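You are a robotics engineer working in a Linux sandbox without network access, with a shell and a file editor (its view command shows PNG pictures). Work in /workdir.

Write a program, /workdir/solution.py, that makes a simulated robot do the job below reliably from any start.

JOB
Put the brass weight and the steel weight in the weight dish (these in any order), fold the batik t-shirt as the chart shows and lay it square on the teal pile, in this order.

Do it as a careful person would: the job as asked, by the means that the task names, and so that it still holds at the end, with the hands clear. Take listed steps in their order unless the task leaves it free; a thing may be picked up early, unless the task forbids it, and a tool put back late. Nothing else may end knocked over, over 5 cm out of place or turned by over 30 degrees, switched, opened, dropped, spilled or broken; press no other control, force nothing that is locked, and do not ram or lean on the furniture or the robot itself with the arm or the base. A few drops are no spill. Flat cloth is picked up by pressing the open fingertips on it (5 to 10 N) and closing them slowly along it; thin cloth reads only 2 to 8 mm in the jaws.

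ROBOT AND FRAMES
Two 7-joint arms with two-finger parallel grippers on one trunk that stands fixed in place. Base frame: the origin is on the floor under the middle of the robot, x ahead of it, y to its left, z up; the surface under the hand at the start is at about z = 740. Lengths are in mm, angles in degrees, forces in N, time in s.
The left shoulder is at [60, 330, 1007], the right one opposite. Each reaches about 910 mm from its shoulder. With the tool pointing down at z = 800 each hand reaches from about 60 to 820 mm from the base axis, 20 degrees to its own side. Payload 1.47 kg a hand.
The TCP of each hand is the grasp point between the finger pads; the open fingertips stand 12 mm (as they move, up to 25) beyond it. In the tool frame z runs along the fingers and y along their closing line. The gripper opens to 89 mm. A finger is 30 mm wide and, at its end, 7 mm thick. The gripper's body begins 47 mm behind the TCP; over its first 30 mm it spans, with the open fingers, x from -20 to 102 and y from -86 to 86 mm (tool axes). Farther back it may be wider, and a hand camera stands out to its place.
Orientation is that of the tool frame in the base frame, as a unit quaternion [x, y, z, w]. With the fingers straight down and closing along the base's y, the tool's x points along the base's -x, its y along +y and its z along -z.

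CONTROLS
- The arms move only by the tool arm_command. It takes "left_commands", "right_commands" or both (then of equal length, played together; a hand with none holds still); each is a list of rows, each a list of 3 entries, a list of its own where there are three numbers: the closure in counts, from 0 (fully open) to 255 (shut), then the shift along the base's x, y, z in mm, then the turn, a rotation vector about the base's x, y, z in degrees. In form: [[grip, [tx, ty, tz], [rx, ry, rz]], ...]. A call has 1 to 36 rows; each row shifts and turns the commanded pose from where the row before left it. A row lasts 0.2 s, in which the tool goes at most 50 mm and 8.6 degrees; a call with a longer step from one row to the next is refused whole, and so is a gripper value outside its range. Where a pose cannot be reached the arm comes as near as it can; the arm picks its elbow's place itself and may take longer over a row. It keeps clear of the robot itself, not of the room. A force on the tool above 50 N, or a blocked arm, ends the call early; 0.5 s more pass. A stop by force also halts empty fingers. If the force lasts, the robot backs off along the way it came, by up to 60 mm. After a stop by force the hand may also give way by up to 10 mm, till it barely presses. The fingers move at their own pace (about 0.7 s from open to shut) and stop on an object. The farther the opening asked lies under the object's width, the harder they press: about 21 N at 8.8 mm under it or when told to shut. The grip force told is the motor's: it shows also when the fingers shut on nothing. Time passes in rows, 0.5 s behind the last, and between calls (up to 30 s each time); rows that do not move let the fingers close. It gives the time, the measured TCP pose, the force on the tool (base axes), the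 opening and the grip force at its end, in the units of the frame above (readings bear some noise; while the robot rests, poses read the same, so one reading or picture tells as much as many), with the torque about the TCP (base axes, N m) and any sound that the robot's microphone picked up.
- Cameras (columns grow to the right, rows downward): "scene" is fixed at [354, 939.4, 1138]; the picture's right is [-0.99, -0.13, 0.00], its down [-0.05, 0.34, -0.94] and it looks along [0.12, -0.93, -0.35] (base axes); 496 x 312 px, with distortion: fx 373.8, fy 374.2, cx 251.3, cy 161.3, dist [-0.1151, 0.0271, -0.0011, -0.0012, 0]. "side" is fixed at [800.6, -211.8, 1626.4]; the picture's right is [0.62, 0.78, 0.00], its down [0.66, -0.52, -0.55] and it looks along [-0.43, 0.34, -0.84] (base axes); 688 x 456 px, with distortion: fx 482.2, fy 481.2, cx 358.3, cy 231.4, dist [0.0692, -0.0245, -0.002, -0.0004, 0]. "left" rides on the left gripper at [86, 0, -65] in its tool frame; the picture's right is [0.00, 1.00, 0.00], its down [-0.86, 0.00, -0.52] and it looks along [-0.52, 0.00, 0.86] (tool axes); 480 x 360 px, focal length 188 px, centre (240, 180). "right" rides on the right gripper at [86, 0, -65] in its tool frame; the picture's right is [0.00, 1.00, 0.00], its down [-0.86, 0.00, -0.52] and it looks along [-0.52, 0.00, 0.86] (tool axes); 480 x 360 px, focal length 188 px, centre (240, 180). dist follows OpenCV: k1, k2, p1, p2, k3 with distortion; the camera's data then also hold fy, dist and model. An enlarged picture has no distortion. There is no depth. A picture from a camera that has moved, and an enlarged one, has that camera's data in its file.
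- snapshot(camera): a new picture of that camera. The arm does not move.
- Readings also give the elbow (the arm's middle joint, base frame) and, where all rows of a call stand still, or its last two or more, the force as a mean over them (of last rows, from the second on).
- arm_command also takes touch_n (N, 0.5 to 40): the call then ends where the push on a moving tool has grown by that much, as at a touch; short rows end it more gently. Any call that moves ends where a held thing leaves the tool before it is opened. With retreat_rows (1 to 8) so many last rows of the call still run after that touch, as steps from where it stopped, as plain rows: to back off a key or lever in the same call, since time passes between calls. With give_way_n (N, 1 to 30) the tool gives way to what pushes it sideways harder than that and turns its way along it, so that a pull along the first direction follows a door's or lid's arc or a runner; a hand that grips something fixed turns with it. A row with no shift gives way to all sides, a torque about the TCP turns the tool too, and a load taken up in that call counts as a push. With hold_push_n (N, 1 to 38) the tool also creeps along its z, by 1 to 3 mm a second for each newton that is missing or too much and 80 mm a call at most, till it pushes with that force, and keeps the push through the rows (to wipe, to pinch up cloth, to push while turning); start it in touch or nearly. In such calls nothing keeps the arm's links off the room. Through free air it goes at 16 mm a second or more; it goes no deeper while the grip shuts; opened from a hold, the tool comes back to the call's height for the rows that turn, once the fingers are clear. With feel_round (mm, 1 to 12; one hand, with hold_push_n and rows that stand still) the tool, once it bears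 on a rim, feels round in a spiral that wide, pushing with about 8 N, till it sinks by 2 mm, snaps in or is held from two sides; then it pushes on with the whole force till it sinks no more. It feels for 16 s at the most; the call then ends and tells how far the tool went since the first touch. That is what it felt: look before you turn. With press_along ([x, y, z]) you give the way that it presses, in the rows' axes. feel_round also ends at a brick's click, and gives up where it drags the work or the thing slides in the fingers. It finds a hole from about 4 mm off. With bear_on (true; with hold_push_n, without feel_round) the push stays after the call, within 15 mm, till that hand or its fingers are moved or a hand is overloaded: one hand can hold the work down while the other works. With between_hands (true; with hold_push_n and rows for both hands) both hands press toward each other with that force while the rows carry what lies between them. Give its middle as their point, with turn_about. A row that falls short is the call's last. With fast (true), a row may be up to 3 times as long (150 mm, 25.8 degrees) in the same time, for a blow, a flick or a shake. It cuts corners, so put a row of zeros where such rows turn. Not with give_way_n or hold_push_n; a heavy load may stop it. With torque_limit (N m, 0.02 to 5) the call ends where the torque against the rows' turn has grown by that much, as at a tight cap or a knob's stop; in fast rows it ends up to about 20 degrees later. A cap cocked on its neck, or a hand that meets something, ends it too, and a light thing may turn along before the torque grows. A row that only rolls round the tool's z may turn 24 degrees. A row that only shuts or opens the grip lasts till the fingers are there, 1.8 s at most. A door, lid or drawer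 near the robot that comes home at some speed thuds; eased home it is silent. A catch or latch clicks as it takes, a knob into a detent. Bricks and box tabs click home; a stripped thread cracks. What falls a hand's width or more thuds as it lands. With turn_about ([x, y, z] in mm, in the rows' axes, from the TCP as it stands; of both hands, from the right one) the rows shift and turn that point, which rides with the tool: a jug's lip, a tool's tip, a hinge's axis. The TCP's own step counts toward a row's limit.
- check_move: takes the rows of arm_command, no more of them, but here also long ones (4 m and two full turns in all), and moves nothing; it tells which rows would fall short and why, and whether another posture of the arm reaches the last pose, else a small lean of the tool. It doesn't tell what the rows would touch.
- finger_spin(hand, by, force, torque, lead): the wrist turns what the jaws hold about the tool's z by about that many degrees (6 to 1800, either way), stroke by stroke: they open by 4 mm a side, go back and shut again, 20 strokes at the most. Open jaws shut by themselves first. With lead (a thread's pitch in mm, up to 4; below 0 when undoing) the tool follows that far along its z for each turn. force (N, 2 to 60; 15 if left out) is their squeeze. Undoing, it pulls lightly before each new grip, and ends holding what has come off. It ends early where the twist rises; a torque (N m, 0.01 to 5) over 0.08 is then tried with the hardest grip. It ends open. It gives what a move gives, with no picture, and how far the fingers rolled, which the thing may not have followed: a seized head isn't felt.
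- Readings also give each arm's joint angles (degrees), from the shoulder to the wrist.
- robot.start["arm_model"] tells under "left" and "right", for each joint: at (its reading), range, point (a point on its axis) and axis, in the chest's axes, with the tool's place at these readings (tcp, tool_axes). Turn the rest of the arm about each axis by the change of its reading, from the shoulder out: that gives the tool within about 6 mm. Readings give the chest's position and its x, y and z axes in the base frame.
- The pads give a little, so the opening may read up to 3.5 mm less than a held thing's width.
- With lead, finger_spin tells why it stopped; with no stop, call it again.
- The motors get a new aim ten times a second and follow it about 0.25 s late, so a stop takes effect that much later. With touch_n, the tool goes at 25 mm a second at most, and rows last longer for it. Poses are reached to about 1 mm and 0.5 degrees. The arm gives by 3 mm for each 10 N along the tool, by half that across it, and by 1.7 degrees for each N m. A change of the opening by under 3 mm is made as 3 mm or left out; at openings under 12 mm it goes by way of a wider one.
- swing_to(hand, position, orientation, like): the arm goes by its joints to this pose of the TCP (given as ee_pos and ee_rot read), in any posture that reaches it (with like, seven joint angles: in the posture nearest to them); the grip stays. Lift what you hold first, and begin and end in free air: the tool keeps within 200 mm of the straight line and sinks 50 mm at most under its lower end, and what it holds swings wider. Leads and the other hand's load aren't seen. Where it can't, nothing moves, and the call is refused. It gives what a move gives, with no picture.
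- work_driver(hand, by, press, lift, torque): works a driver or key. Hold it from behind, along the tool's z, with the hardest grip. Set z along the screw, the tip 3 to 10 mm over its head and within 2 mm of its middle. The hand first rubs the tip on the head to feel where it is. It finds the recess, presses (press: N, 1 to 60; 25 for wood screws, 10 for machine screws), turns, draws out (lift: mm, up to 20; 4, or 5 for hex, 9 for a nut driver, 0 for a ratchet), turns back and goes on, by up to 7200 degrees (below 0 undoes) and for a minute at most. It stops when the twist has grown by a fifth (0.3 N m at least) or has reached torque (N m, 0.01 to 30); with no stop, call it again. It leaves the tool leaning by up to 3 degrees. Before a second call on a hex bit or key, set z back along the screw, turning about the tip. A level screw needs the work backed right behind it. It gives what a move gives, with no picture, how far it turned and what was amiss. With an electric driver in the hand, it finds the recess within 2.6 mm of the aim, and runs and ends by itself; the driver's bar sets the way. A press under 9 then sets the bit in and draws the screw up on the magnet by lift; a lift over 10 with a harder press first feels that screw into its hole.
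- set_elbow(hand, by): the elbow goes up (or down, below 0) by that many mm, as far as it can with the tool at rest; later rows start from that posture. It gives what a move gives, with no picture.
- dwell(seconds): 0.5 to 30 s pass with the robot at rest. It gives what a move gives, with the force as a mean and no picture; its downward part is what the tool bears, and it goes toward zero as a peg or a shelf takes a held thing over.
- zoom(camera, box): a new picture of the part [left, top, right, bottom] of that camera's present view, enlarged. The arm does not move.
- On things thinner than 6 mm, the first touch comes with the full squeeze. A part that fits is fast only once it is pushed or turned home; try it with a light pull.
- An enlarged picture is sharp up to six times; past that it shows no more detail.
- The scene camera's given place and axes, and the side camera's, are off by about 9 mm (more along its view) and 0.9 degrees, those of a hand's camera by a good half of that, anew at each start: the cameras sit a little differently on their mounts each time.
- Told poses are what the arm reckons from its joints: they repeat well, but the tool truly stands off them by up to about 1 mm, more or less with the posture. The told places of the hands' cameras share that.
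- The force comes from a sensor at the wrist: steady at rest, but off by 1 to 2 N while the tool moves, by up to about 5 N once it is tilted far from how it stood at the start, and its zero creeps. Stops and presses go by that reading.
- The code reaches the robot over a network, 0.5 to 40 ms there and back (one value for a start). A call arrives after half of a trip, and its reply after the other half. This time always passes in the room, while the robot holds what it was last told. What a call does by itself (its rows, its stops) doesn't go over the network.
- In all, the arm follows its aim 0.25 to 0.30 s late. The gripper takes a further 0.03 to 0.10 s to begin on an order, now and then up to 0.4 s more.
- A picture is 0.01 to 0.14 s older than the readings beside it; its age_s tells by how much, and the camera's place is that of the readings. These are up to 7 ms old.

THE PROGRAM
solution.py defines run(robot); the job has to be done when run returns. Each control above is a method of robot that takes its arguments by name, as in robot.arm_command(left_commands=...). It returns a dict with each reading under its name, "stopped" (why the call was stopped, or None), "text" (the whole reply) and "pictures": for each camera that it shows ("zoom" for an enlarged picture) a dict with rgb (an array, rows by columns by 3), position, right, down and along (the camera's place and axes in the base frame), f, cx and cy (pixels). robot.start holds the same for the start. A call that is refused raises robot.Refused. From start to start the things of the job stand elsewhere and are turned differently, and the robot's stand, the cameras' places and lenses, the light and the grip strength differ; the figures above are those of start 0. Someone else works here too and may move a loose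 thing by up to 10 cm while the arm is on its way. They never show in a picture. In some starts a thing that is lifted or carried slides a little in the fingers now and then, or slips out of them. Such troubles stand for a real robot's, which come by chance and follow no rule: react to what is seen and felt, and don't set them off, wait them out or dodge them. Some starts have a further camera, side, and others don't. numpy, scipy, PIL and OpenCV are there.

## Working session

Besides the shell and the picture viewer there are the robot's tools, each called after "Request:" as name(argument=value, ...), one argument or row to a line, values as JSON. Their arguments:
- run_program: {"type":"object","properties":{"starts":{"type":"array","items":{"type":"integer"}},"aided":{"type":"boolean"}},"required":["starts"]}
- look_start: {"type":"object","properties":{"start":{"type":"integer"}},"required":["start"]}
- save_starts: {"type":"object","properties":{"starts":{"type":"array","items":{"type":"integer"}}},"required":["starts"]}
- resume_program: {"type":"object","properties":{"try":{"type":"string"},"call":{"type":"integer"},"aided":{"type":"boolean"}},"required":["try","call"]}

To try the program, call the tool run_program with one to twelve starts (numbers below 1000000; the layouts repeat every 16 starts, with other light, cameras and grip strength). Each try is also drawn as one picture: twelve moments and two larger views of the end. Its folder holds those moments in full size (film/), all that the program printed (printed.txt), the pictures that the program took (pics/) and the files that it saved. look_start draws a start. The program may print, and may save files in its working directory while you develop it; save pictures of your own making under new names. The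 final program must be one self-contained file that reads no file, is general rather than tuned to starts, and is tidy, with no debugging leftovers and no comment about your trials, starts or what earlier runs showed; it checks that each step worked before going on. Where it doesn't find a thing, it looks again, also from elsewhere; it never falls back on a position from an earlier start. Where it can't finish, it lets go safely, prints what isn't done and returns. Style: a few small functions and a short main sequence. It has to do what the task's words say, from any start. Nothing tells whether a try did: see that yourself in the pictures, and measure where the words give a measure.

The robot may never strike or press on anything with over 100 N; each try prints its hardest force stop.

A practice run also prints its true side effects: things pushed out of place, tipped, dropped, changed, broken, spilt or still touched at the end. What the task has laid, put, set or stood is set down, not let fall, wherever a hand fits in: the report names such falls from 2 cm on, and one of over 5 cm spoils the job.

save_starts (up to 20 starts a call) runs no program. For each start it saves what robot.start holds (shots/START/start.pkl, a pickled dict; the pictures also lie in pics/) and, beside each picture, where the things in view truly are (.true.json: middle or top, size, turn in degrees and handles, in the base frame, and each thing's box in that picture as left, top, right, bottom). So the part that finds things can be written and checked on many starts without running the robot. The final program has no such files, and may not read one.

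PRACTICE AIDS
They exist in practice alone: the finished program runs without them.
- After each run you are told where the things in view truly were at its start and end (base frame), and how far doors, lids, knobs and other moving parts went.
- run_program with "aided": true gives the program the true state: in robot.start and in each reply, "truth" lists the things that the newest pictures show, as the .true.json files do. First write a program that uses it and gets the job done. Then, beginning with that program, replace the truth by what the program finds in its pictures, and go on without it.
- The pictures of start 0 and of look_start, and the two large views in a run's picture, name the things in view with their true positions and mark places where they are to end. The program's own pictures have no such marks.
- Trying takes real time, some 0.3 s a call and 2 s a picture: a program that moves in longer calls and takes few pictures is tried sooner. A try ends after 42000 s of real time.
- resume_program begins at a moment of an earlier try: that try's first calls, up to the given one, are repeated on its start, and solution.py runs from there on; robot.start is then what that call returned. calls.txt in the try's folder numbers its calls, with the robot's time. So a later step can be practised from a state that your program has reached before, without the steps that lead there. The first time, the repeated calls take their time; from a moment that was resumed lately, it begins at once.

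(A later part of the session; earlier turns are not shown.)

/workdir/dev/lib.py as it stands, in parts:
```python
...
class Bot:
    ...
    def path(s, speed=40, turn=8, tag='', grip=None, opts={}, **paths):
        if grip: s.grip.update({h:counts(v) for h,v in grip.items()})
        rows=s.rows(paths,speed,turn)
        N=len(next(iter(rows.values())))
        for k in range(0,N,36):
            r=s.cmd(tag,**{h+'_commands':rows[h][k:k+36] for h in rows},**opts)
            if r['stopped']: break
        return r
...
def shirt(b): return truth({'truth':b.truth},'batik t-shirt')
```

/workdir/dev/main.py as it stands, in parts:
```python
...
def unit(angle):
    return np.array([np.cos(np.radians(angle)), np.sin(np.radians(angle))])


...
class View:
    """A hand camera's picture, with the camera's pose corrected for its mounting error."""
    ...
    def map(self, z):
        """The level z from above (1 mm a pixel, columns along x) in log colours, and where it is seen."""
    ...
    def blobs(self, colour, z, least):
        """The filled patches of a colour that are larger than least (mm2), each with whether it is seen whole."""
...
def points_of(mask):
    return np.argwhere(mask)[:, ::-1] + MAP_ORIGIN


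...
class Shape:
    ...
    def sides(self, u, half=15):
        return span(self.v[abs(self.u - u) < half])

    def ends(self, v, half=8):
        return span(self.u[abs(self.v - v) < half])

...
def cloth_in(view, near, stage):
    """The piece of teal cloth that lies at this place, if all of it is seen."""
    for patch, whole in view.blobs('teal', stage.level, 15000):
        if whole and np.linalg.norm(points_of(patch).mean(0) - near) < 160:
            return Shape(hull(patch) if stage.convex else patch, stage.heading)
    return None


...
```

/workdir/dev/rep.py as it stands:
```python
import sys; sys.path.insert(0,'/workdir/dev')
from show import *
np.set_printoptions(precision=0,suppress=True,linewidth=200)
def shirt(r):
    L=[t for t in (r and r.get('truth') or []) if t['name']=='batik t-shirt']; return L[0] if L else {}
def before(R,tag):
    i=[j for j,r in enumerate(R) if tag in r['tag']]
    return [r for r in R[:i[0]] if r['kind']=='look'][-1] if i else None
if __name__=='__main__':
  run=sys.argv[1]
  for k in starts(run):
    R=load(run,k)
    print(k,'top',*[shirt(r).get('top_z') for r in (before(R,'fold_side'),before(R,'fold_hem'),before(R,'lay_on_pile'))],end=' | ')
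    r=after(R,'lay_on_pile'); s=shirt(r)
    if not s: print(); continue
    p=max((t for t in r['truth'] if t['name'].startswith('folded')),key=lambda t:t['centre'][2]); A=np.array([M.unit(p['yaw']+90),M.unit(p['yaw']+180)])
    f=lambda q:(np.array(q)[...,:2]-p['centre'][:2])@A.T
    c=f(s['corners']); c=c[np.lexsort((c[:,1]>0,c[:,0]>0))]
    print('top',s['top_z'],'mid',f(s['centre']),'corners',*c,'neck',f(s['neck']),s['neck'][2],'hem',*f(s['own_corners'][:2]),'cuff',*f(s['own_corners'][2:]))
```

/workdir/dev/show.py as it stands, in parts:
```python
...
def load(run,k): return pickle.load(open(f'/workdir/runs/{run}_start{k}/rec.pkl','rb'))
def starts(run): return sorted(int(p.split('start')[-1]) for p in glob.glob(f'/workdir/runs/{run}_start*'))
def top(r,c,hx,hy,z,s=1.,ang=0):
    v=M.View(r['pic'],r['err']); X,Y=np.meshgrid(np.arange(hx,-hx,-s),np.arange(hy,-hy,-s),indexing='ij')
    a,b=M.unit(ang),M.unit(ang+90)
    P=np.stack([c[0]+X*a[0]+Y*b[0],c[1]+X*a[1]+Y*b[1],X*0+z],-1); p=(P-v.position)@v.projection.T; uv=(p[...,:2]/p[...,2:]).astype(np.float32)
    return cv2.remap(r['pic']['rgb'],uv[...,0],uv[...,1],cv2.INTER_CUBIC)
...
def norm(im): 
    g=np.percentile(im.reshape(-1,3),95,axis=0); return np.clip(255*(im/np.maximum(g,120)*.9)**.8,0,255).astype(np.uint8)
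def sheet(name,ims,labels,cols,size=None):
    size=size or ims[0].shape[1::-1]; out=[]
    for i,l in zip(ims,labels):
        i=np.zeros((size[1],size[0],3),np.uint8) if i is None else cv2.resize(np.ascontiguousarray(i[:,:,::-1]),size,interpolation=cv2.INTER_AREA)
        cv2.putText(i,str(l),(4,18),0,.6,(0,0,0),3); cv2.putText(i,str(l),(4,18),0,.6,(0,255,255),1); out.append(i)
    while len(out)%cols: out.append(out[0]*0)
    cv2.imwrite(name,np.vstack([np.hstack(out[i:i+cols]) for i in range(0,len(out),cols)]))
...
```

```bash
cd /workdir; cat dev/probe.py; cat dev/flaps.py; cat dev/sheets.py; cat dev/build.py
```

```text
# ---- development instrumentation (appended by build.py for aided experiments only)
def _instrument(robot, V):
    import sys, time, pickle, re, os, traceback
    G = globals(); np.set_printoptions(precision=1, suppress=True, linewidth=220)
    no = int(re.findall(r'start(\d+)', os.getcwd())[-1]); K.update(V.get(no, {}))
    sys.stdout = open('log.txt', 'a', buffering=1); print(K)
    t0 = time.time(); rec = []; last = {}
    def save(): pickle.dump(rec, open('rec.pkl', 'wb'))
    skip = ('run', '_run', 'command', 'move', '<lambda>', 'fold', 'fold_shirt', 'stack_shirt', 'find_cloth', '__enter__', '__exit__', 'find', 'look_at', 'look', 'view', 'get_ready')
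    def _caller(): return '/'.join(f.name for f in traceback.extract_stack() if f.filename == _instrument.__code__.co_filename and f.name not in skip and f.name[0] != '_')
    def _note(a):
        r = a.state; ex = [k[:5] + ' ' + str(r[k])[:150] for k in r if 'out of reach' in k]
        print(f"[{_caller()}] t={r['time']:.0f} real={time.time()-t0:.0f} {(r.get('stopped') or '')[:90]}", *[f"| {h[0]} {a.pose(h)} Fz{r[h+'_force'][2]} o={r[h+'_opening']}" for h in HANDS], *['SHORT ' + e for e in ex])
    def _mark(a, name, hands=HANDS):
        tag = _caller() + ':' + name
        for h in hands: rec.append(dict(tag=tag, kind='hand', hand=h, pic=robot.snapshot(camera=h)['pictures'][h], err=a.camera_error[h].copy()))
        if name != 'pinch':
            p = a.pose('right')[:3].copy()
            if name == 'done': p[2] = 800; p[0] -= 40
            elif name != 'release': p[2] = (p[2] + 740) / 2
            pic = robot.start['pictures']['scene']; q = p - pic['position']; d = q @ pic['along']
            u, v = pic['cx'] + pic['f'] * (q @ pic['right']) / d, pic['cy'] + pic['f'] * (q @ pic['down']) / d
            s = pic['f'] * (330 if 'face' in tag else 230) / np.linalg.norm(q); H, W = pic['rgb'].shape[:2]
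            try:
                r = robot.zoom(camera='scene', box=[int(max(0, u - s)), int(max(0, v - s * .7)), int(min(W, u + s)), int(min(H, v + s * .7))])
                rec.append(dict(tag=tag, kind='scene', pic=r['pictures']['zoom'], truth=r.get('truth')))
            except Exception as e: print('zoom', e)
        save()
    cmd, sw, vw = Arms.command, Arms.swing, Arms.view
    def _command(a, rows, **o):
        try: cmd(a, rows, **o)
        finally: _note(a)
        if 'hold_push_n' in o: _mark(a, 'pinch')
        elif _caller().endswith('turn_onto_pile') and a.closure['right'] == SHUT and a.pose('right')[2] > 830: _mark(a, 'air', ())
    def _swing(a, h, p): sw(a, h, p); _note(a)
    def _view(a, h):
        v = vw(a, h); rec.append(dict(tag=_caller(), kind='look', hand=h, pic=v.picture, err=a.camera_error[h].copy(), t=a.state['time'], truth=last.get('truth'))); save()
        return v
    Arms.command, Arms.swing, Arms.view = _command, _swing, _view
    def wrap(name, pre=None, post=None):
        f = G[name]
        def _w(*a, **k):
            if pre: pre(*a)
            r = f(*a, **k)
            if post: post(r, *a)
            return r
        G[name] = _w
    wrap('release', pre=lambda a, *_: _mark(a, 'release'))
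    wrap('check_stack', pre=lambda a, *_: _mark(a, 'done', ()))
    wrap('find_cloth', post=lambda r, a, near, st: print('cloth', st.heading, st.size, '->', r.heading, r.middle, r.size))
    wrap('find_collar', post=lambda r, a, st, e: print('collar', e, r - e))
    wrap('overhang', post=lambda r, *a: print('overhang', r))
    wrap('loose_weights', post=lambda r, *a: print('loose', r))
    init = Failed.__init__
    Failed.__init__ = lambda e, *a: (print('FAILED', _caller(), *a), init(e, *a))[1]
    class R:
        def __getattr__(s, n): return getattr(robot, n)
        def snapshot(s, camera):
            r = robot.snapshot(camera=camera); last['truth'] = r.pop('truth', None); return r
    return R()


_run = run


def run(robot):
    import sys, traceback
    R = _instrument(robot, VARIANTS)
    try: _run(R)
    except Exception: traceback.print_exc(file=sys.stdout); print('CRASH', file=sys.__stdout__)
"""hem flap corners (left,right; pile frame v) in the packet, in the air and at the end; outline on the pile."""
import sys,re; sys.path.insert(0,'/workdir/dev')
from rep import *
V=lambda r:M.View(r['pic'],r['err'])
def line(run,k):
    R=load(run,k); log=open(f'/workdir/runs/{run}_start{k}/log.txt').read()
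    I=[j for j,r in enumerate(R) if 'lay_on_pile' in r['tag'] and r['kind']!='look']
    if not I: return print(k,'no lay')
    pre=[r for r in R[:I[0]] if r['kind']=='look'][-1]; b=shirt(pre); post=[r for r in R[I[-1]:] if r['kind']=='look']
    if not post: return print(k,'no end')
    r=post[0]; s=shirt(r); P=[t for t in r['truth'] if t['name'].startswith('folded')]
    if not s or not P: return print(k,'lost')
    p=max(P,key=lambda t:t['centre'][2]); A=np.array([M.unit(p['yaw']+90),M.unit(p['yaw']+180)]); f=lambda q:(np.array(q)[...,:2]-p['centre'][:2])@A.T
    pk=M.cloth_in(V(pre),b['centre'][:2],M.PACKET); mid=span_mid=pk.sides(pk.u.min()+50,25).mean()
    h=mid-np.array(b['own_corners'])[:2,:2]@pk.axes[1]; nk=mid-np.array(b['neck'][:2])@pk.axes[1]; du=(np.mean(b['own_corners'][:2],0)-b['neck'])[:2]@pk.axes[0]
    air=[np.array(shirt(x)['own_corners'])[:2] for x in R[I[0]:I[-1]+1] if x['kind']=='scene' and shirt(x) and not x['tag'].endswith(('release','done'))]
    st=M.cloth_in(V(r),p['centre'][:2],M.STACK); q=f(st.points) if st else np.zeros((1,2))
    pin=re.findall(r'lay_on_pile/[a-z_/]*pinch(?:ed)?\].* o=(\d\.\d) .* o=(\d\.\d)\b',log)
    c=f(s['corners']); c=c[np.lexsort((c[:,1]>0,c[:,0]>0))]
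    print(k,'packet',h,'neck v %.0f hem-neck %.0f'%(nk,du),'pinch',*['/'.join(x) for x in pin],'| air gap',*[round(np.linalg.norm(a[0]-a[1])) for a in air],'| hem',*f(s['own_corners'][:2]),'neck',f(s['neck']),'near',*c[:2],'| outline',q.min(0),q.max(0),np.ptp(q,axis=0),'top',s['top_z'])
if __name__=='__main__':
    for k in (map(int,sys.argv[2:]) if sys.argv[2:] else starts(sys.argv[1])): line(sys.argv[1],k)
import sys; sys.path.insert(0,'/workdir/dev')
from show import *
run=sys.argv[1]; S=starts(run); ims=[];ims2=[]
def boxed(r,z):
    P=[t for t in r.get('truth') or [] if t['name'].startswith('folded')]
    if not P: return norm(top(r,centre(r,z),150,150,z,.8))
    p=max(P,key=lambda t:t['centre'][2]); im=norm(top(r,p['centre'],150,150,z,.8,p['yaw']+90)).copy()
    cv2.rectangle(im,(75,50),(300,325),(255,255,0),1); return im
ims3=[]
for k in S:
    R=load(run,k); L=[r for r in R if r['kind']=='look']
    i=[j for j,r in enumerate(R) if 'lay_on_pile' in r['tag'] and r['kind']!='look']
    r=[r for r in R[:i[0]] if r['kind']=='look'][-1] if i else None
    ims.append(norm(top(r,centre(r,750),150,150,750,.8,-90)) if r else None)
    post=[r for r in R[i[-1]:] if r['kind']=='look'] if i else []
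    ims2.append(boxed(post[0],797) if post else None); ims3.append(boxed(L[-1],797))
sheet('/tmp/a.png',ims,S,4,(300,300)); sheet('/tmp/b.png',ims2,S,4,(375,375)); sheet('/tmp/c.png',ims3,S,4,(375,375))
"""python dev/build.py RUN [variants-file]: solution.py = main.py (+ probe.py with the variants)."""
import sys, shutil
run=sys.argv[1]; s=open('/workdir/dev/main.py').read(); shutil.copy('/workdir/dev/main.py',f'/workdir/dev/main{run}.py')
if len(sys.argv)>2: s+='\n\n'+open(sys.argv[2]).read()+'\n'+open('/workdir/dev/probe.py').read()
open('/workdir/solution.py','w').write(s)
```

```bash
cd /workdir; cat dev/show.py; cat dev/rep.py | head -40; python - <<'E'
import sys; sys.path.insert(0,'/workdir/dev')
from show import *
R=load('021',308)
for i,r in enumerate(R):
    if i>30: print(i,r['tag'],r['kind'],r.get('hand'))
E
```

```text
import sys,glob,pickle,os; sys.path.insert(0,'/workdir/dev')
import numpy as np, cv2, main as M
def load(run,k): return pickle.load(open(f'/workdir/runs/{run}_start{k}/rec.pkl','rb'))
def starts(run): return sorted(int(p.split('start')[-1]) for p in glob.glob(f'/workdir/runs/{run}_start*'))
def top(r,c,hx,hy,z,s=1.,ang=0):
    v=M.View(r['pic'],r['err']); X,Y=np.meshgrid(np.arange(hx,-hx,-s),np.arange(hy,-hy,-s),indexing='ij')
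    a,b=M.unit(ang),M.unit(ang+90)
    P=np.stack([c[0]+X*a[0]+Y*b[0],c[1]+X*a[1]+Y*b[1],X*0+z],-1); p=(P-v.position)@v.projection.T; uv=(p[...,:2]/p[...,2:]).astype(np.float32)
    return cv2.remap(r['pic']['rgb'],uv[...,0],uv[...,1],cv2.INTER_CUBIC)
def centre(r,z):
    v=M.View(r['pic'],r['err']); c=v.point([240,125],z)
    L=[M.points_of(p).mean(0) for p,w in v.blobs('teal',z,10000)]
    return min(L,key=lambda q:np.linalg.norm(q-c)) if L else c
def norm(im): 
    g=np.percentile(im.reshape(-1,3),95,axis=0); return np.clip(255*(im/np.maximum(g,120)*.9)**.8,0,255).astype(np.uint8)
def sheet(name,ims,labels,cols,size=None):
    size=size or ims[0].shape[1::-1]; out=[]
    for i,l in zip(ims,labels):
        i=np.zeros((size[1],size[0],3),np.uint8) if i is None else cv2.resize(np.ascontiguousarray(i[:,:,::-1]),size,interpolation=cv2.INTER_AREA)
        cv2.putText(i,str(l),(4,18),0,.6,(0,0,0),3); cv2.putText(i,str(l),(4,18),0,.6,(0,255,255),1); out.append(i)
    while len(out)%cols: out.append(out[0]*0)
    cv2.imwrite(name,np.vstack([np.hstack(out[i:i+cols]) for i in range(0,len(out),cols)]))
def after(rec,tag,n=0):
    idx=[i for i,r in enumerate(rec) if tag in r['tag']]
    L=[r for r in rec[idx[-1]+1:] if r['kind']=='look'] if idx else []
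    return L[n] if len(L)>n else None
def pick(rec,a,b,kind,hand=None):
    L=[r for r in rec if a in r['tag'] and r['tag'].endswith(b) and r['kind']==kind and (hand is None or r.get('hand')==hand)]
    return L[-1]['pic']['rgb'] if L else None
import sys; sys.path.insert(0,'/workdir/dev')
from show import *
np.set_printoptions(precision=0,suppress=True,linewidth=200)
def shirt(r):
    L=[t for t in (r and r.get('truth') or []) if t['name']=='batik t-shirt']; return L[0] if L else {}
def before(R,tag):
    i=[j for j,r in enumerate(R) if tag in r['tag']]
    return [r for r in R[:i[0]] if r['kind']=='look'][-1] if i else None
if __name__=='__main__':
  run=sys.argv[1]
  for k in starts(run):
    R=load(run,k)
    print(k,'top',*[shirt(r).get('top_z') for r in (before(R,'fold_side'),before(R,'fold_hem'),before(R,'lay_on_pile'))],end=' | ')
    r=after(R,'lay_on_pile'); s=shirt(r)
    if not s: print(); continue
    p=max((t for t in r['truth'] if t['name'].startswith('folded')),key=lambda t:t['centre'][2]); A=np.array([M.unit(p['yaw']+90),M.unit(p['yaw']+180)])
    f=lambda q:(np.array(q)[...,:2]-p['centre'][:2])@A.T
    c=f(s['corners']); c=c[np.lexsort((c[:,1]>0,c[:,0]>0))]
    print('top',s['top_z'],'mid',f(s['centre']),'corners',*c,'neck',f(s['neck']),s['neck'][2],'hem',*f(s['own_corners'][:2]),'cuff',*f(s['own_corners'][2:]))
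31 turn_face_down:release hand right
32 turn_face_down:release scene None
33  look right
34 fold_side/pinched:pinch hand left
35 fold_side/pinched:pinch hand right
36 fold_side:release hand left
37 fold_side:release hand right
38 fold_side:release scene None
39  look right
40 fold_hem/pinched:pinch hand left
41 fold_hem/pinched:pinch hand right
42 fold_hem/find_collar look left
43 fold_hem/find_collar look right
44 fold_hem:release hand left
45 fold_hem:release hand right
46 fold_hem:release scene None
47  look right
48  look right
49  look right
50 slide_pile look right
51 lay_on_pile look right
52 lay_on_pile/turn_onto_pile/pinched:pinch hand left
53 lay_on_pile/turn_onto_pile/pinched:pinch hand right
54 lay_on_pile/turn_onto_pile:air scene None
55 lay_on_pile/turn_onto_pile:air scene None
56 lay_on_pile/turn_onto_pile:air scene None
57 lay_on_pile/turn_onto_pile:release hand left
58 lay_on_pile/turn_onto_pile:release hand right
59 lay_on_pile/turn_onto_pile:release scene None
60 :done scene None
61 check_stack look right
62 check_stack look right
63 check_stack look right
64  look right
65 slide_pile look right
```

```bash
cd /workdir; python - <<'E'
import sys; sys.path.insert(0,'/workdir/dev')
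from show import *
ims=[];lab=[]
for k in (308,301,302):
    R=load('021',k)
    I=[i for i,r in enumerate(R) if ('lay_on_pile/' in r['tag'] or r['tag'].endswith('done')) and r['kind']=='scene']
    for i in I[1:]: ims.append(norm(R[i]['pic']['rgb'])); lab.append(f"{k} {R[i]['tag'][-7:]}")
    from rep import shirt
    for i in I:
        s=shirt(R[i]); print(k,R[i]['tag'][-7:],s.get('centre'),s.get('neck'),s.get('own_corners')[:2] if s else '')
sheet('/tmp/d.png',ims,lab,4,(440,310))
E
```

```text
308 ile:air [370.0, -61.0, 916.0] [363.0, -54.0, 808.0] [[319.0, -71.0, 804.0], [400.0, -69.0, 801.0]]
308 ile:air [575.0, -269.0, 870.0] [583.0, -265.0, 761.0] [[560.0, -220.0, 756.0], [572.0, -307.0, 755.0]]
308 ile:air [450.0, -273.0, 823.0] [541.0, -261.0, 782.0] [[533.0, -211.0, 785.0], [544.0, -304.0, 781.0]]
308 release [407.0, -275.0, 794.0] [508.0, -263.0, 793.0] [[511.0, -210.0, 793.0], [520.0, -313.0, 788.0]]
308 :done [354.0, -279.0, 787.0] [459.0, -269.0, 793.0] [[466.0, -218.0, 793.0], [471.0, -319.0, 787.0]]
301 ile:air [415.0, -54.0, 913.0] [411.0, -45.0, 794.0] [[391.0, -71.0, 806.0], [456.0, -65.0, 800.0]]
301 ile:air [642.0, -272.0, 865.0] [668.0, -271.0, 747.0] [[620.0, -260.0, 760.0], [643.0, -315.0, 753.0]]
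301 ile:air [520.0, -276.0, 822.0] [618.0, -272.0, 766.0] [[602.0, -247.0, 781.0], [615.0, -320.0, 774.0]]
301 release [471.0, -279.0, 795.0] [583.0, -279.0, 783.0] [[570.0, -247.0, 787.0], [579.0, -328.0, 790.0]]
301 :done [465.0, -279.0, 794.0] [578.0, -276.0, 784.0] [[570.0, -247.0, 787.0], [579.0, -328.0, 789.0]]
302 ile:air [396.0, -60.0, 916.0] [394.0, -58.0, 803.0] [[347.0, -70.0, 804.0], [438.0, -82.0, 813.0]]
302 ile:air [624.0, -270.0, 870.0] [641.0, -271.0, 755.0] [[620.0, -231.0, 757.0], [617.0, -314.0, 767.0]]
302 ile:air [498.0, -275.0, 823.0] [592.0, -271.0, 775.0] [[585.0, -222.0, 784.0], [580.0, -320.0, 782.0]]
302 release [452.0, -277.0, 794.0] [558.0, -272.0, 787.0] [[557.0, -220.0, 793.0], [552.0, -325.0, 787.0]]
302 :done [436.0, -279.0, 792.0] [548.0, -275.0, 786.0] [[549.0, -222.0, 793.0], [542.0, -328.0, 786.0]]
```

View /tmp/d.png

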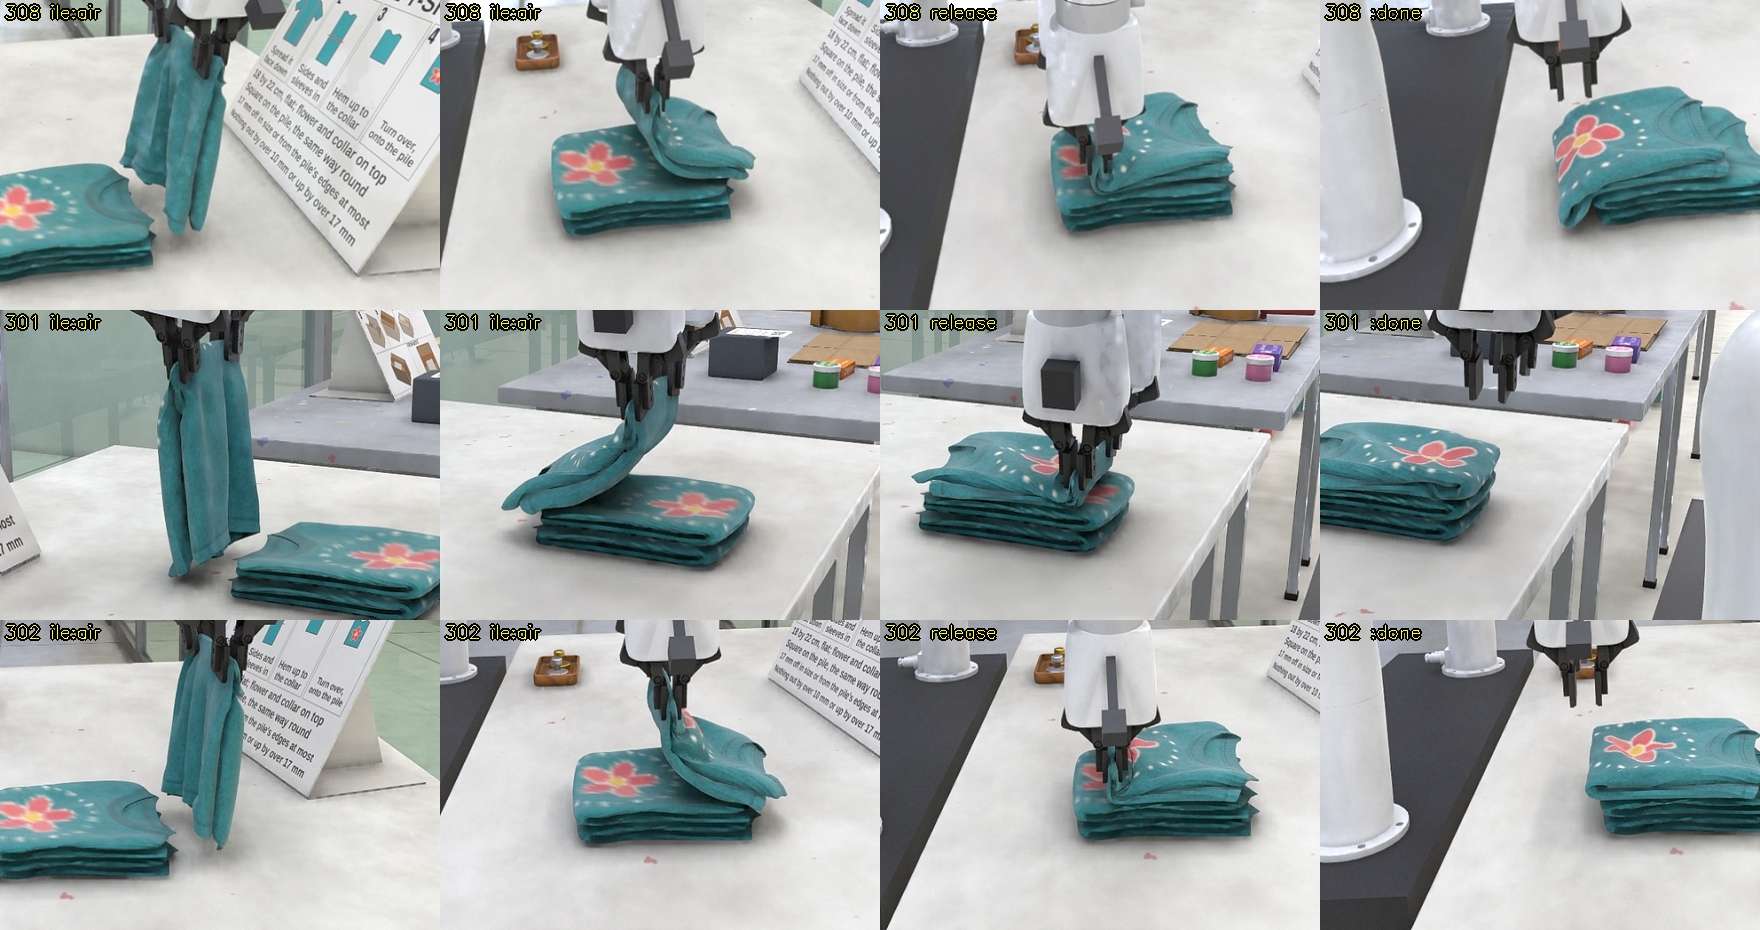

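```bash
cd /workdir; cat > dev/lay.py <<'E'
"""neck and hem (pile frame) through the lay, with pinch readings."""
import sys,re; sys.path.insert(0,'/workdir/dev')
from rep import *
def line(run,k):
    R=load(run,k); log=open(f'/workdir/runs/{run}_start{k}/log.txt').read()
    I=[j for j,r in enumerate(R) if ('lay_on_pile/' in r['tag'] or r['tag'].endswith('done')) and r['kind']=='scene']
    if not I: return print(k,'no lay')
    post=[r for r in R[I[-1]:] if r['kind']=='look']
    P=[t for t in post[0]['truth'] if t['name'].startswith('folded')]
    p=max(P,key=lambda t:t['centre'][2]); A=np.array([M.unit(p['yaw']+90),M.unit(p['yaw']+180)]); f=lambda q:np.r_[(np.array(q)[:2]-p['centre'][:2])@A.T,q[2]]
    pin=re.findall(r'lay_on_pile/turn_onto_pile/pinched\].*?(\S+) +\S+ +\S+ +\S+\] Fz[5-9]\S* o=(\S+) .*?(\S+) +\S+ +\S+ +\S+\] Fz\S+ o=(\S+)',log)
    print(k,'pinch',*['%s/%s z %s/%s'%(x[1],x[3],x[0],x[2]) for x in pin],'neck',*[f(shirt(R[j])['neck']) for j in I[1:] if shirt(R[j])],'hem v',*[np.array([f(c)[1] for c in shirt(R[j])['own_corners'][:2]]) for j in I[1:-1] if shirt(R[j])])
for k in (map(int,sys.argv[2:]) if sys.argv[2:] else starts(sys.argv[1])): line(sys.argv[1],k)
E
python dev/lay.py 021
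```

```text
300 pinch 7.4/8.6 z 749.9/749.9 neck [178.   2. 747.] [140.  -5. 762.] [106.  -4. 783.] [100.  -2. 784.] hem v [ 53. -41.] [ 57. -46.] [ 64. -48.]
301 pinch 8.0/8.4 z 750.5/749. neck [191.   1. 747.] [141.   2. 766.] [106.  -4. 783.] [101.  -1. 784.] hem v [ 14. -42.] [ 28. -46.] [ 29. -53.]
302 pinch 9.3/9.3 z 750.5/749.1 neck [179.   5. 755.] [130.   6. 775.] [ 96.   5. 787.] [ 86.   2. 786.] hem v [ 45. -38.] [ 55. -43.] [ 57. -48.]
303 pinch 8.5/7.6 z 752.2/750. neck [189.   9. 742.] [141.  19. 749.] [117.  25. 781.] [110.  21. 783.] hem v [ 67. -44.] [ 76. -48.] [ 85. -47.]
304 pinch neck [158.  -3. 749.] [140.  -6. 764.] [108. -10. 786.] [105. -10. 784.] hem v [ 55. -42.] [ 55. -43.] [ 54. -50.]
305 pinch 8.8/8.3 z 751.7/751.3 neck [171.   8. 753.] [130.  13. 778.] [ 98.  12. 788.] [ 95.  11. 787.] hem v [ 38. -26.] [ 55. -27.] [ 60. -33.]
306 pinch 7.7/7.7 z 751.2/749.1 neck [172.  15. 754.] [135.  23. 773.] [100.  27. 788.] [100.  25. 787.] hem v [ 55. -50.] [ 65. -51.] [ 71. -52.]
307 pinch 8.8/8.4 z 750.4/749. neck [180.  -3. 749.] [145.   5. 764.] [107.   4. 785.] [101.  -4. 786.] hem v [ 35. -52.] [ 41. -53.] [ 47. -59.]
308 pinch 9.7/10.5 z 751.4/749.1 neck [165.   8. 761.] [124.  14. 782.] [ 91.  13. 793.] [ 41.   9. 793.] hem v [ 54. -33.] [ 64. -29.] [ 66. -38.]
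309 pinch 7.6/7.6 z 752.7/750.7 neck [156. -12. 743.] [140. -14. 748.] [118. -21. 779.] [104. -28. 783.] hem v [ 79. -24.] [ 87. -27.] [ 84. -30.]
310 pinch 8.1/8.1 z 750.5/749.5 neck [181. -13. 742.] [140.  -9. 751.] [118. -12. 781.] [112. -11. 783.] hem v [ 35. -34.] [ 45. -32.] [ 47. -36.]
311 pinch 9.6/8.3 z 752.2/749.5 neck [176.   2. 753.] [137.   7. 778.] [102.   5. 794.] [ 94.   7. 794.] hem v [ 36. -32.] [ 48. -28.] [ 51. -32.]
```

```bash
cd /workdir; python dev/sheets.py 021; python - <<'E'
import sys; sys.path.insert(0,'/workdir/dev')
from show import *
ims=[];lab=[]
for k in (303,306,309,307):
    R=load('021',k)
    I=[i for i,r in enumerate(R) if ('lay_on_pile/' in r['tag']) and r['kind']=='hand']
    for i in I: ims.append(norm(R[i]['pic']['rgb'])); lab.append(f"{k} {R[i]['tag'][-7:]} {R[i]['hand']}")
sheet('/tmp/d.png',ims,lab,4,(440,330))
E
```

```text
(no output)
```

View /tmp/b.png

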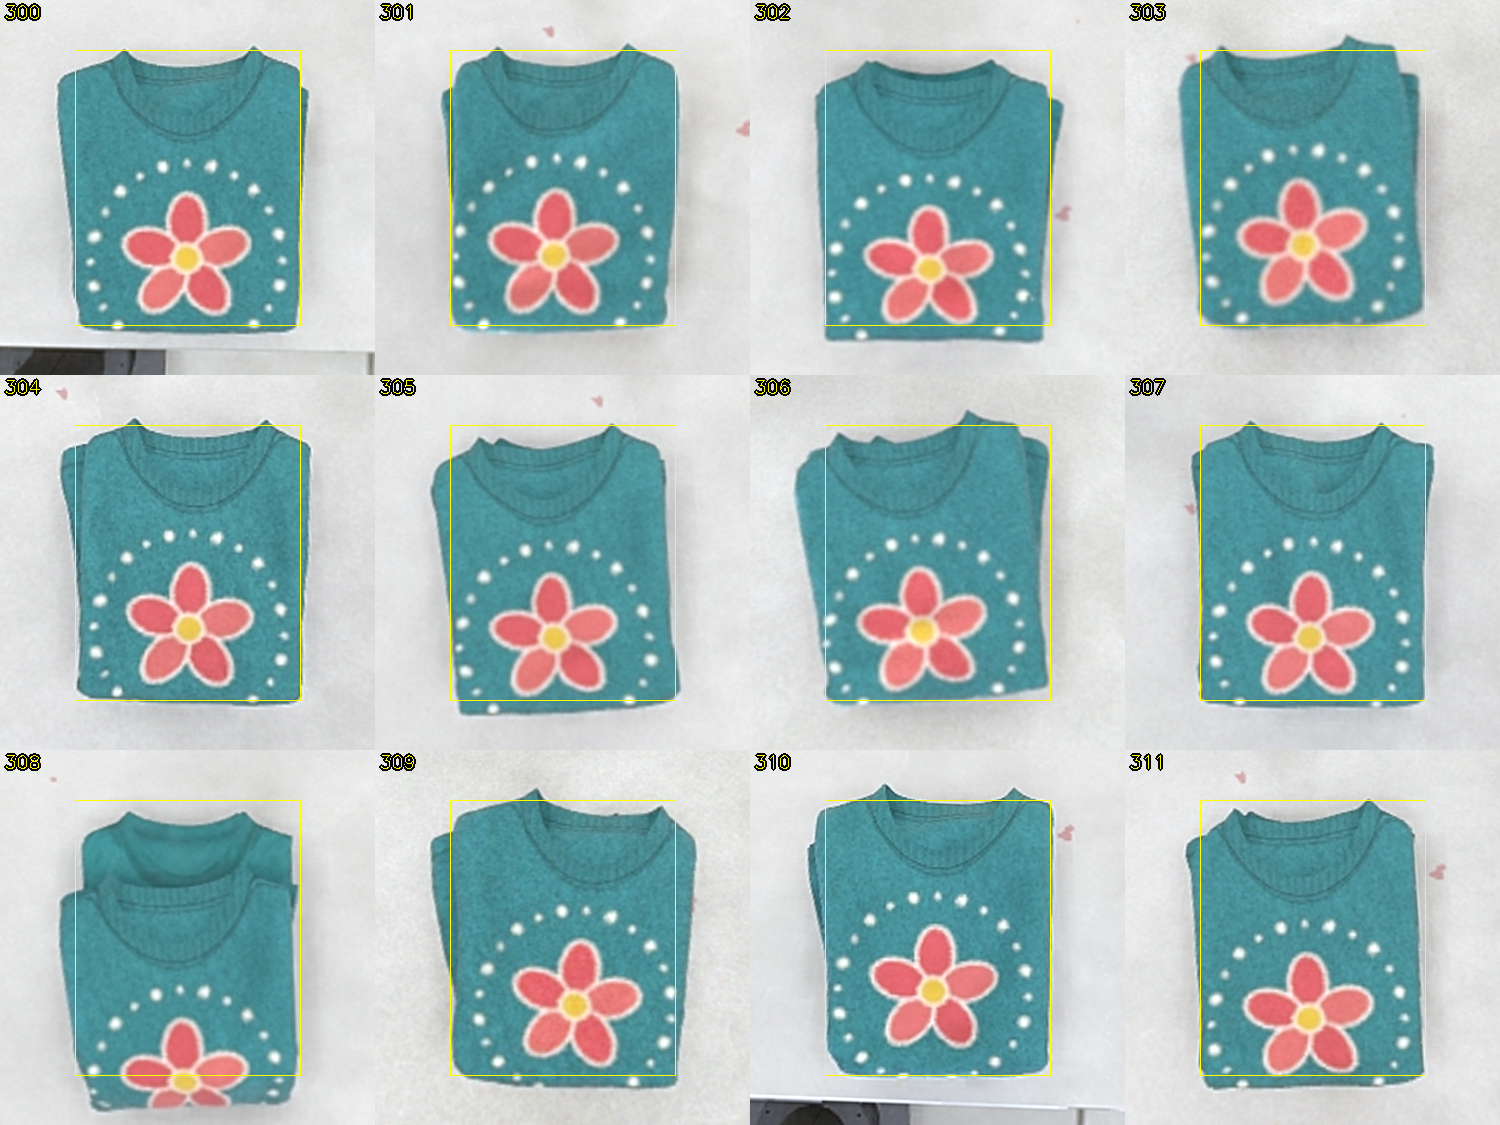

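View /tmp/d.png

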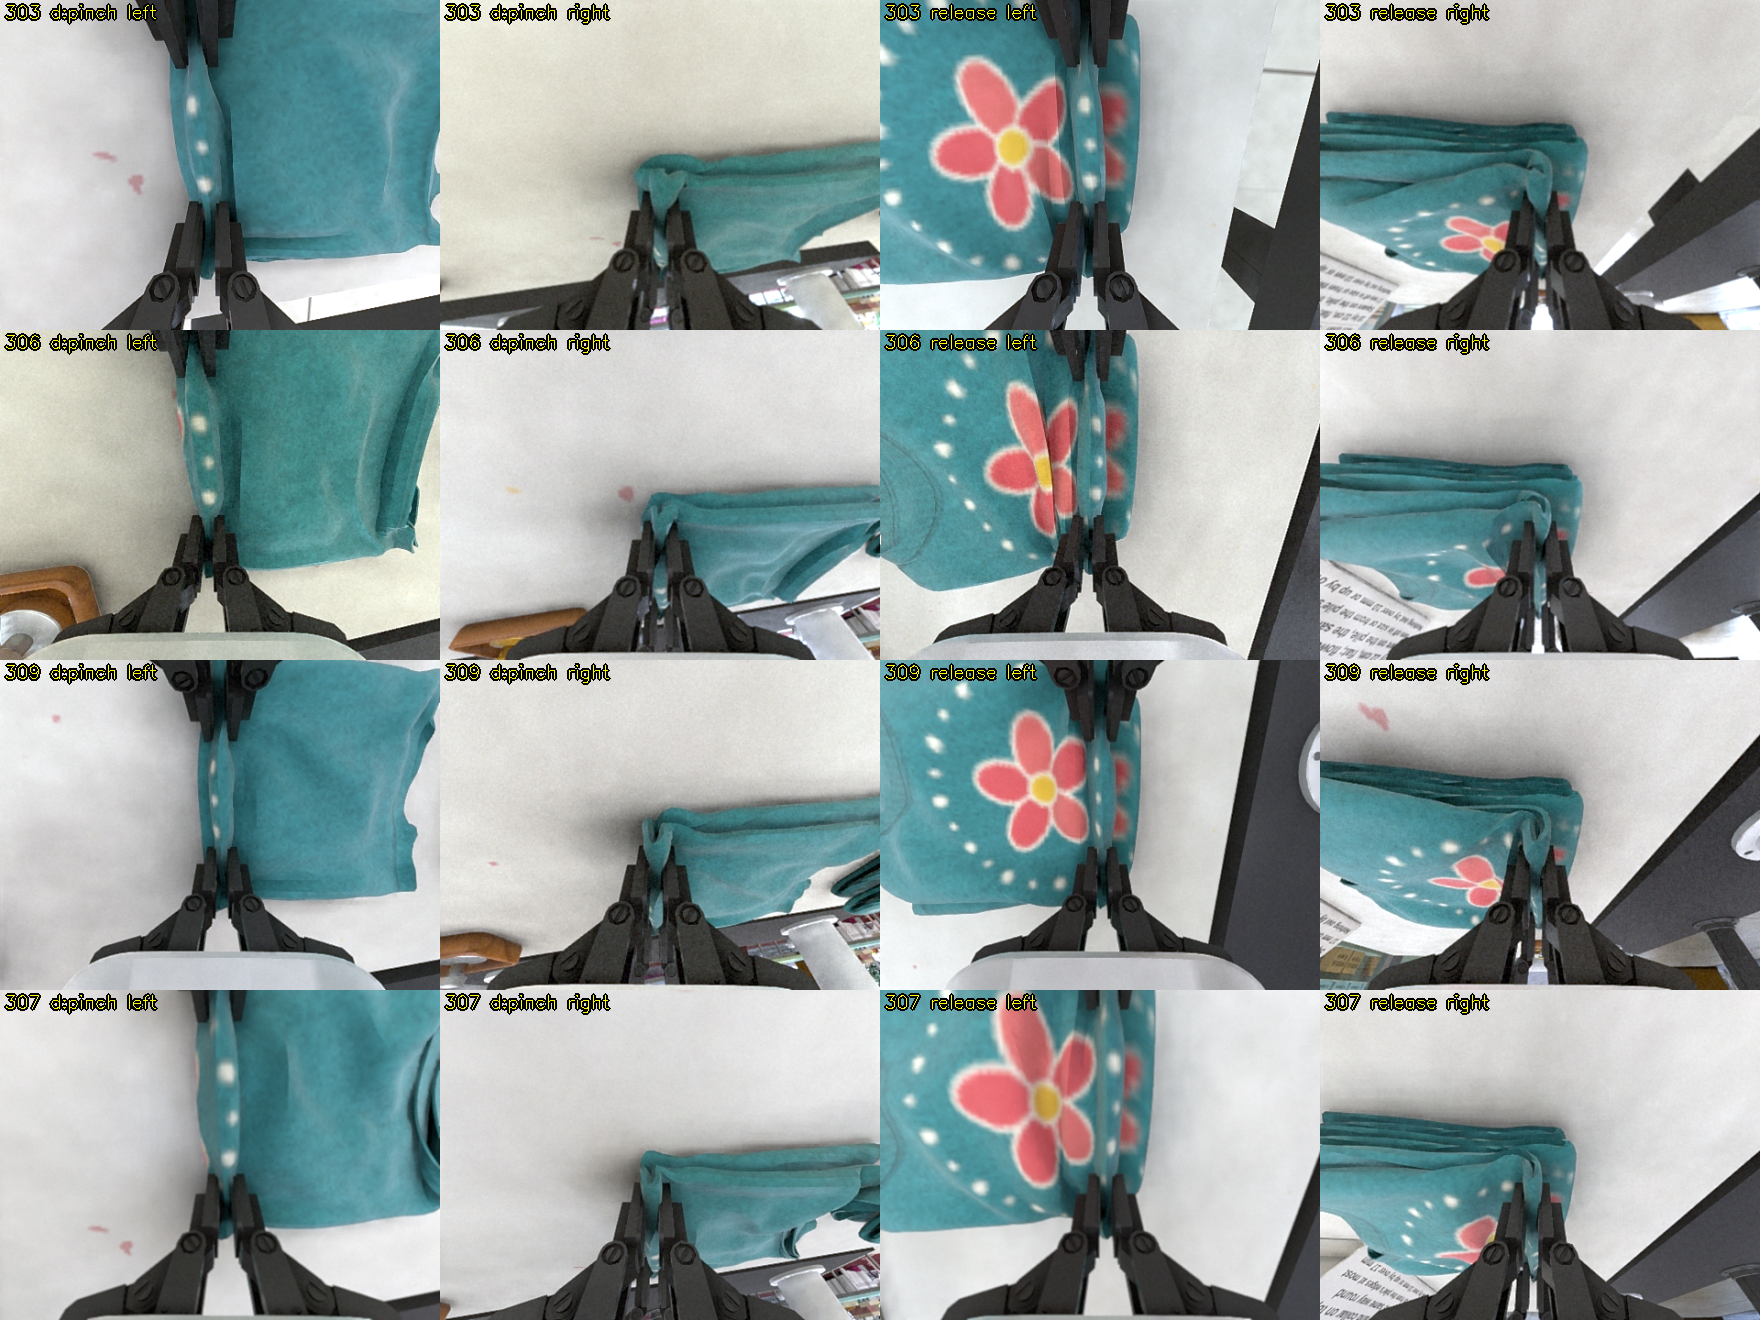

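```bash
cd /workdir; cat > /tmp/t.py <<'E'
import sys,re; sys.path.insert(0,'/workdir/dev')
from rep import *
np.set_printoptions(precision=1,suppress=True,linewidth=200)
V=lambda r:M.View(r['pic'],r['err'])
run='021'
for k in starts(run):
    R=load(run,k); log=open(f'/workdir/runs/{run}_start{k}/log.txt').read()
    I=[j for j,r in enumerate(R) if 'lay_on_pile/' in r['tag'] and r['kind']!='look']
    pre=[r for r in R[:I[0]] if r['kind']=='look'][-1]; b=shirt(pre)
    pk=M.cloth_in(V(pre),b['centre'][:2],M.PACKET); mid=pk.sides(pk.u.min()+50,25).mean(); cr=pk.ends(mid,70)[0]
    L=[l for l in log.splitlines() if 'turn_onto_pile/pinched]' in l][-2:]
    P=[[np.array(x.split(),float) for x in re.findall(r'[lr] \[(.*?)\]',l)] for l in L]
    g=lambda p:pk.axes@p[:2]-[cr,mid]
    e=[pk.ends(mid+v,12)[0]-cr for v in (-56,0,56)]
    s=[pk.sides(cr+u,12)-mid for u in (30,90,150)]
    post=[r for r in R[I[-1]:] if r['kind']=='look']; t=shirt(post[0]); p=max([t for t in post[0]['truth'] if t['name'].startswith('folded')],key=lambda t:t['centre'][2]); A=np.array([M.unit(p['yaw']+90),M.unit(p['yaw']+180)])
    nk=(np.array(t['neck'][:2])-p['centre'][:2])@A.T
    print(k,'crease',np.array(e),'mids',np.array([x.mean() for x in s]),'neck0 %.0f'%(np.array(b['neck'][:2])@pk.axes[1]-mid),'pre',g(P[0][0]),g(P[0][1]),'post',g(P[1][0]),g(P[1][1]),re.findall(r'o=(\S+)',L[1]),'NECK',nk)
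E
python /tmp/t.py
```

```text
300 crease [ 4.7 -2.3 -2. ] mids [-0.7  0.5 -1. ] neck0 0 pre [ 18.4 -55.5] [17.4 57.2] post [ 30.2 -53.7] [27.  57.3] ['7.4', '8.6'] NECK [100.   -1.7]
301 crease [-0.5 -0.4  1.8] mids [-0.6  0.7  1.4] neck0 -1 pre [ 17.8 -55.8] [18.1 55.1] post [ 30.2 -54.6] [27.8 56.5] ['8.0', '8.4'] NECK [101.   -0.5]
302 crease [ 2. -2. -3.] mids [-0.8  0.8 -0.4] neck0 -2 pre [ 23.1 -56. ] [23.5 55.7] post [ 39.4 -54.4] [37.2 56.8] ['9.3', '9.3'] NECK [86.1  2.5]
303 crease [ 2.8 -1.2 -1. ] mids [-1.1  0.8 -2.7] neck0 -3 pre [ 18.7 -49.9] [18.1 49.5] post [ 29.7 -49.2] [26.3 50.5] ['8.5', '7.6'] NECK [109.8  21.2]
304 crease [ 2.  -1.3 -0.2] mids [-0.2  0.4 -0.2] neck0 2 pre [ 17.4 -48.2] [18.4 63.5] post [ 29.4 -46.6] [28.3 64.4] ['8.8', '9.2'] NECK [104.8  -9.8]
305 crease [ 0.8 -1.2  0.8] mids [ 0.6  1.2 -0.2] neck0 3 pre [ 23.2 -50.5] [22.3 50. ] post [ 38.5 -47.4] [36.8 51. ] ['8.8', '8.3'] NECK [95.2 11.3]
306 crease [ 0.1 -0.3  1.2] mids [ 0.2  0.1 -0.9] neck0 1 pre [ 18.1 -56.3] [18.1 57.6] post [ 30.7 -54.4] [27.1 58.1] ['7.7', '7.7'] NECK [99.9 24.5]
307 crease [ 1.  -1.1  0.4] mids [-0.1 -0.  -2. ] neck0 2 pre [ 17.4 -55.6] [17.7 56.1] post [ 29.7 -54.1] [27.5 57. ] ['8.8', '8.4'] NECK [100.9  -3.5]
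308 crease [ 1.5 -1.4 -0.5] mids [-0.2  0.4 -0.8] neck0 5 pre [ 22.8 -56.1] [22.7 56.2] post [ 39.8 -54.2] [36.3 56.4] ['9.7', '10.5'] NECK [41.3  8.6]
309 crease [ 1.7 -1.9 -2.2] mids [-0.6  0.4 -1. ] neck0 2 pre [ 17.3 -49.6] [18.2 50.5] post [ 28.8 -47.8] [28.3 51.5] ['7.6', '7.6'] NECK [103.5 -27.8]
310 crease [ 1.7 -1.6  0.9] mids [-0.2  0.1 -0.3] neck0 6 pre [ 17.9 -48.4] [18.1 64.1] post [ 29.1 -46.8] [26.8 65.4] ['8.1', '8.1'] NECK [111.7 -10.9]
311 crease [ 2.6 -1.1 -1. ] mids [-0.2  0.1 -0.7] neck0 2 pre [ 23.2 -49.8] [22.8 49.4] post [ 38.7 -48.2] [36.8 50.4] ['9.6', '8.3'] NECK [94.1  7.4]
```

```bash
cd /workdir; cat > /tmp/t.py <<'E'
import sys,re; sys.path.insert(0,'/workdir/dev')
from rep import *
np.set_printoptions(precision=1,suppress=True,linewidth=200)
V=lambda r:M.View(r['pic'],r['err'])
run='021'; ims=[]
for k in starts(run):
    R=load(run,k)
    I=[j for j,r in enumerate(R) if 'lay_on_pile/' in r['tag'] and r['kind']!='look']
    r=[R[j] for j in I if R[j]['tag'].endswith('release') and R[j].get('hand')=='left'][-1]; t=shirt(R[I[-1]])
    post=[r for r in R[I[-1]:] if r['kind']=='look']; p=max([t for t in post[0]['truth'] if t['name'].startswith('folded')],key=lambda t:t['centre'][2]); A=np.array([M.unit(p['yaw']+90),M.unit(p['yaw']+180)])
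    f=lambda q:(np.array(q)[...,:2]-p['centre'][:2])@A.T
    P=np.array([np.r_[f(M.points_of(b).mean(0)),b.sum()] for b,w in V(r).blobs('red',802,150)]); P=P[np.argsort(-P[:,0])]
    a,b=P[1:3][np.argsort(P[1:3,1])][:,:2]; d=b-a; th=np.degrees(np.arctan2(-d[0],d[1])); m=(a+b)/2; e=P[0,:2]-m
    print(k,'cam',f(r['pic']['position']),r['pic']['position'][2],*P[:3],'th %.1f th2 %.1f'%(th,np.degrees(np.arctan2(e[1],e[0]))),'mid',m,'pred %.0f'%(m[1]+140*np.sin(np.radians(th))),'neck',f(t['neck']))
    im=norm(top(r,p['centre'],150,150,802,.8,p['yaw']+90)).copy(); cv2.rectangle(im,(75,50),(300,325),(255,255,0),1); ims.append(im)
sheet('/tmp/d.png',ims,starts(run),4,(375,375))
E
python /tmp/t.py
```

```text
300 cam [-75.8  -2.7] 913.5 [-19.4   1.6 675. ] [-36.3  33.1 717. ] [-38.2 -26.9 600. ] th -1.8 th2 -4.7 mid [-37.3   3.1] pred -1 neck [105.9  -3.8]
301 cam [-74.7   2.9] 914.9 [ -9.7   6.9 921. ] [-29.5  36.1 717. ] [-30.9 -21.7 476. ] th -1.4 th2 -1.0 mid [-30.2   7.2] pred 4 neck [105.9  -3.7]
302 cam [-62.9  -1.7] 916.0 [ -26.9   -2.2 1299. ] [-38.5  37.9 461. ] [-82.1  15.8 277. ] th -63.2 th2 -41.1 mid [-60.3  26.9] pred -98 neck [96.1  5.3]
303 cam [-75.3   0.9] 919.2 [ -0.5  11.6 804. ] [-16.4 -21.2 751. ] [-24.8  28.5 276. ] th 9.6 th2 21.6 mid [-20.6   3.6] pred 27 neck [116.9  24.9]
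304 cam [-75.6  -9.2] 914.5 [ -3.1  -0.5 904. ] [-26.1  24.6 594. ] [-26.6 -29.6 822. ] th -0.5 th2 4.9 mid [-26.4  -2.5] pred -4 neck [107.8  -9.9]
305 cam [-64.4   4. ] 920.4 [-18.   10.9 870. ] [-31.1 -24.3 483. ] [-41.8  30.8 818. ] th 11.0 th2 22.4 mid [-36.4   3.3] pred 30 neck [98.2 12.3]
306 cam [-72.8   1. ] 916.2 [-21.   14.2 679. ] [ -43.9  -13.9 1047. ] [-47.4  35.8 827. ] th 3.9 th2 7.6 mid [-45.7  10.9] pred 21 neck [100.   26.5]
307 cam [-75.4   2.9] 914.6 [  -7.9    0.3 1073. ] [-30.  -30.9 799. ] [-31.2  34.1 852. ] th 1.1 th2 -3.3 mid [-30.6   1.6] pred 4 neck [107.2   4.3]
308 cam [-63.4  -0.7] 917.3 [-29.9   9.4 808. ] [-38.9 -29.  391. ] [-83.5  17.8 231. ] th 43.6 th2 25.7 mid [-61.2  -5.6] pred 91 neck [90.5 12.8]
309 cam [-77.4  -0. ] 917.7 [ -6.3  -8.2 694. ] [-23.3  21.4 730. ] [-28.5 -33.5 707. ] th -5.4 th2 -6.4 mid [-25.9  -6. ] pred -19 neck [117.7 -21.1]
310 cam [-76.5  -8.7] 914.4 [ -4.2   2.8 696. ] [-20.4  29.7 630. ] [-24.7 -24.  736. ] th -4.6 th2 -0.1 mid [-22.6   2.8] pred -8 neck [117.6 -12.1]
311 cam [-63.6   3.1] 920.9 [-18.4   6.  711. ] [-35.3 -23.2 935. ] [-37.   32.7 801. ] th 1.7 th2 4.3 mid [-36.1   4.7] pred 9 neck [102.1   5.2]
```

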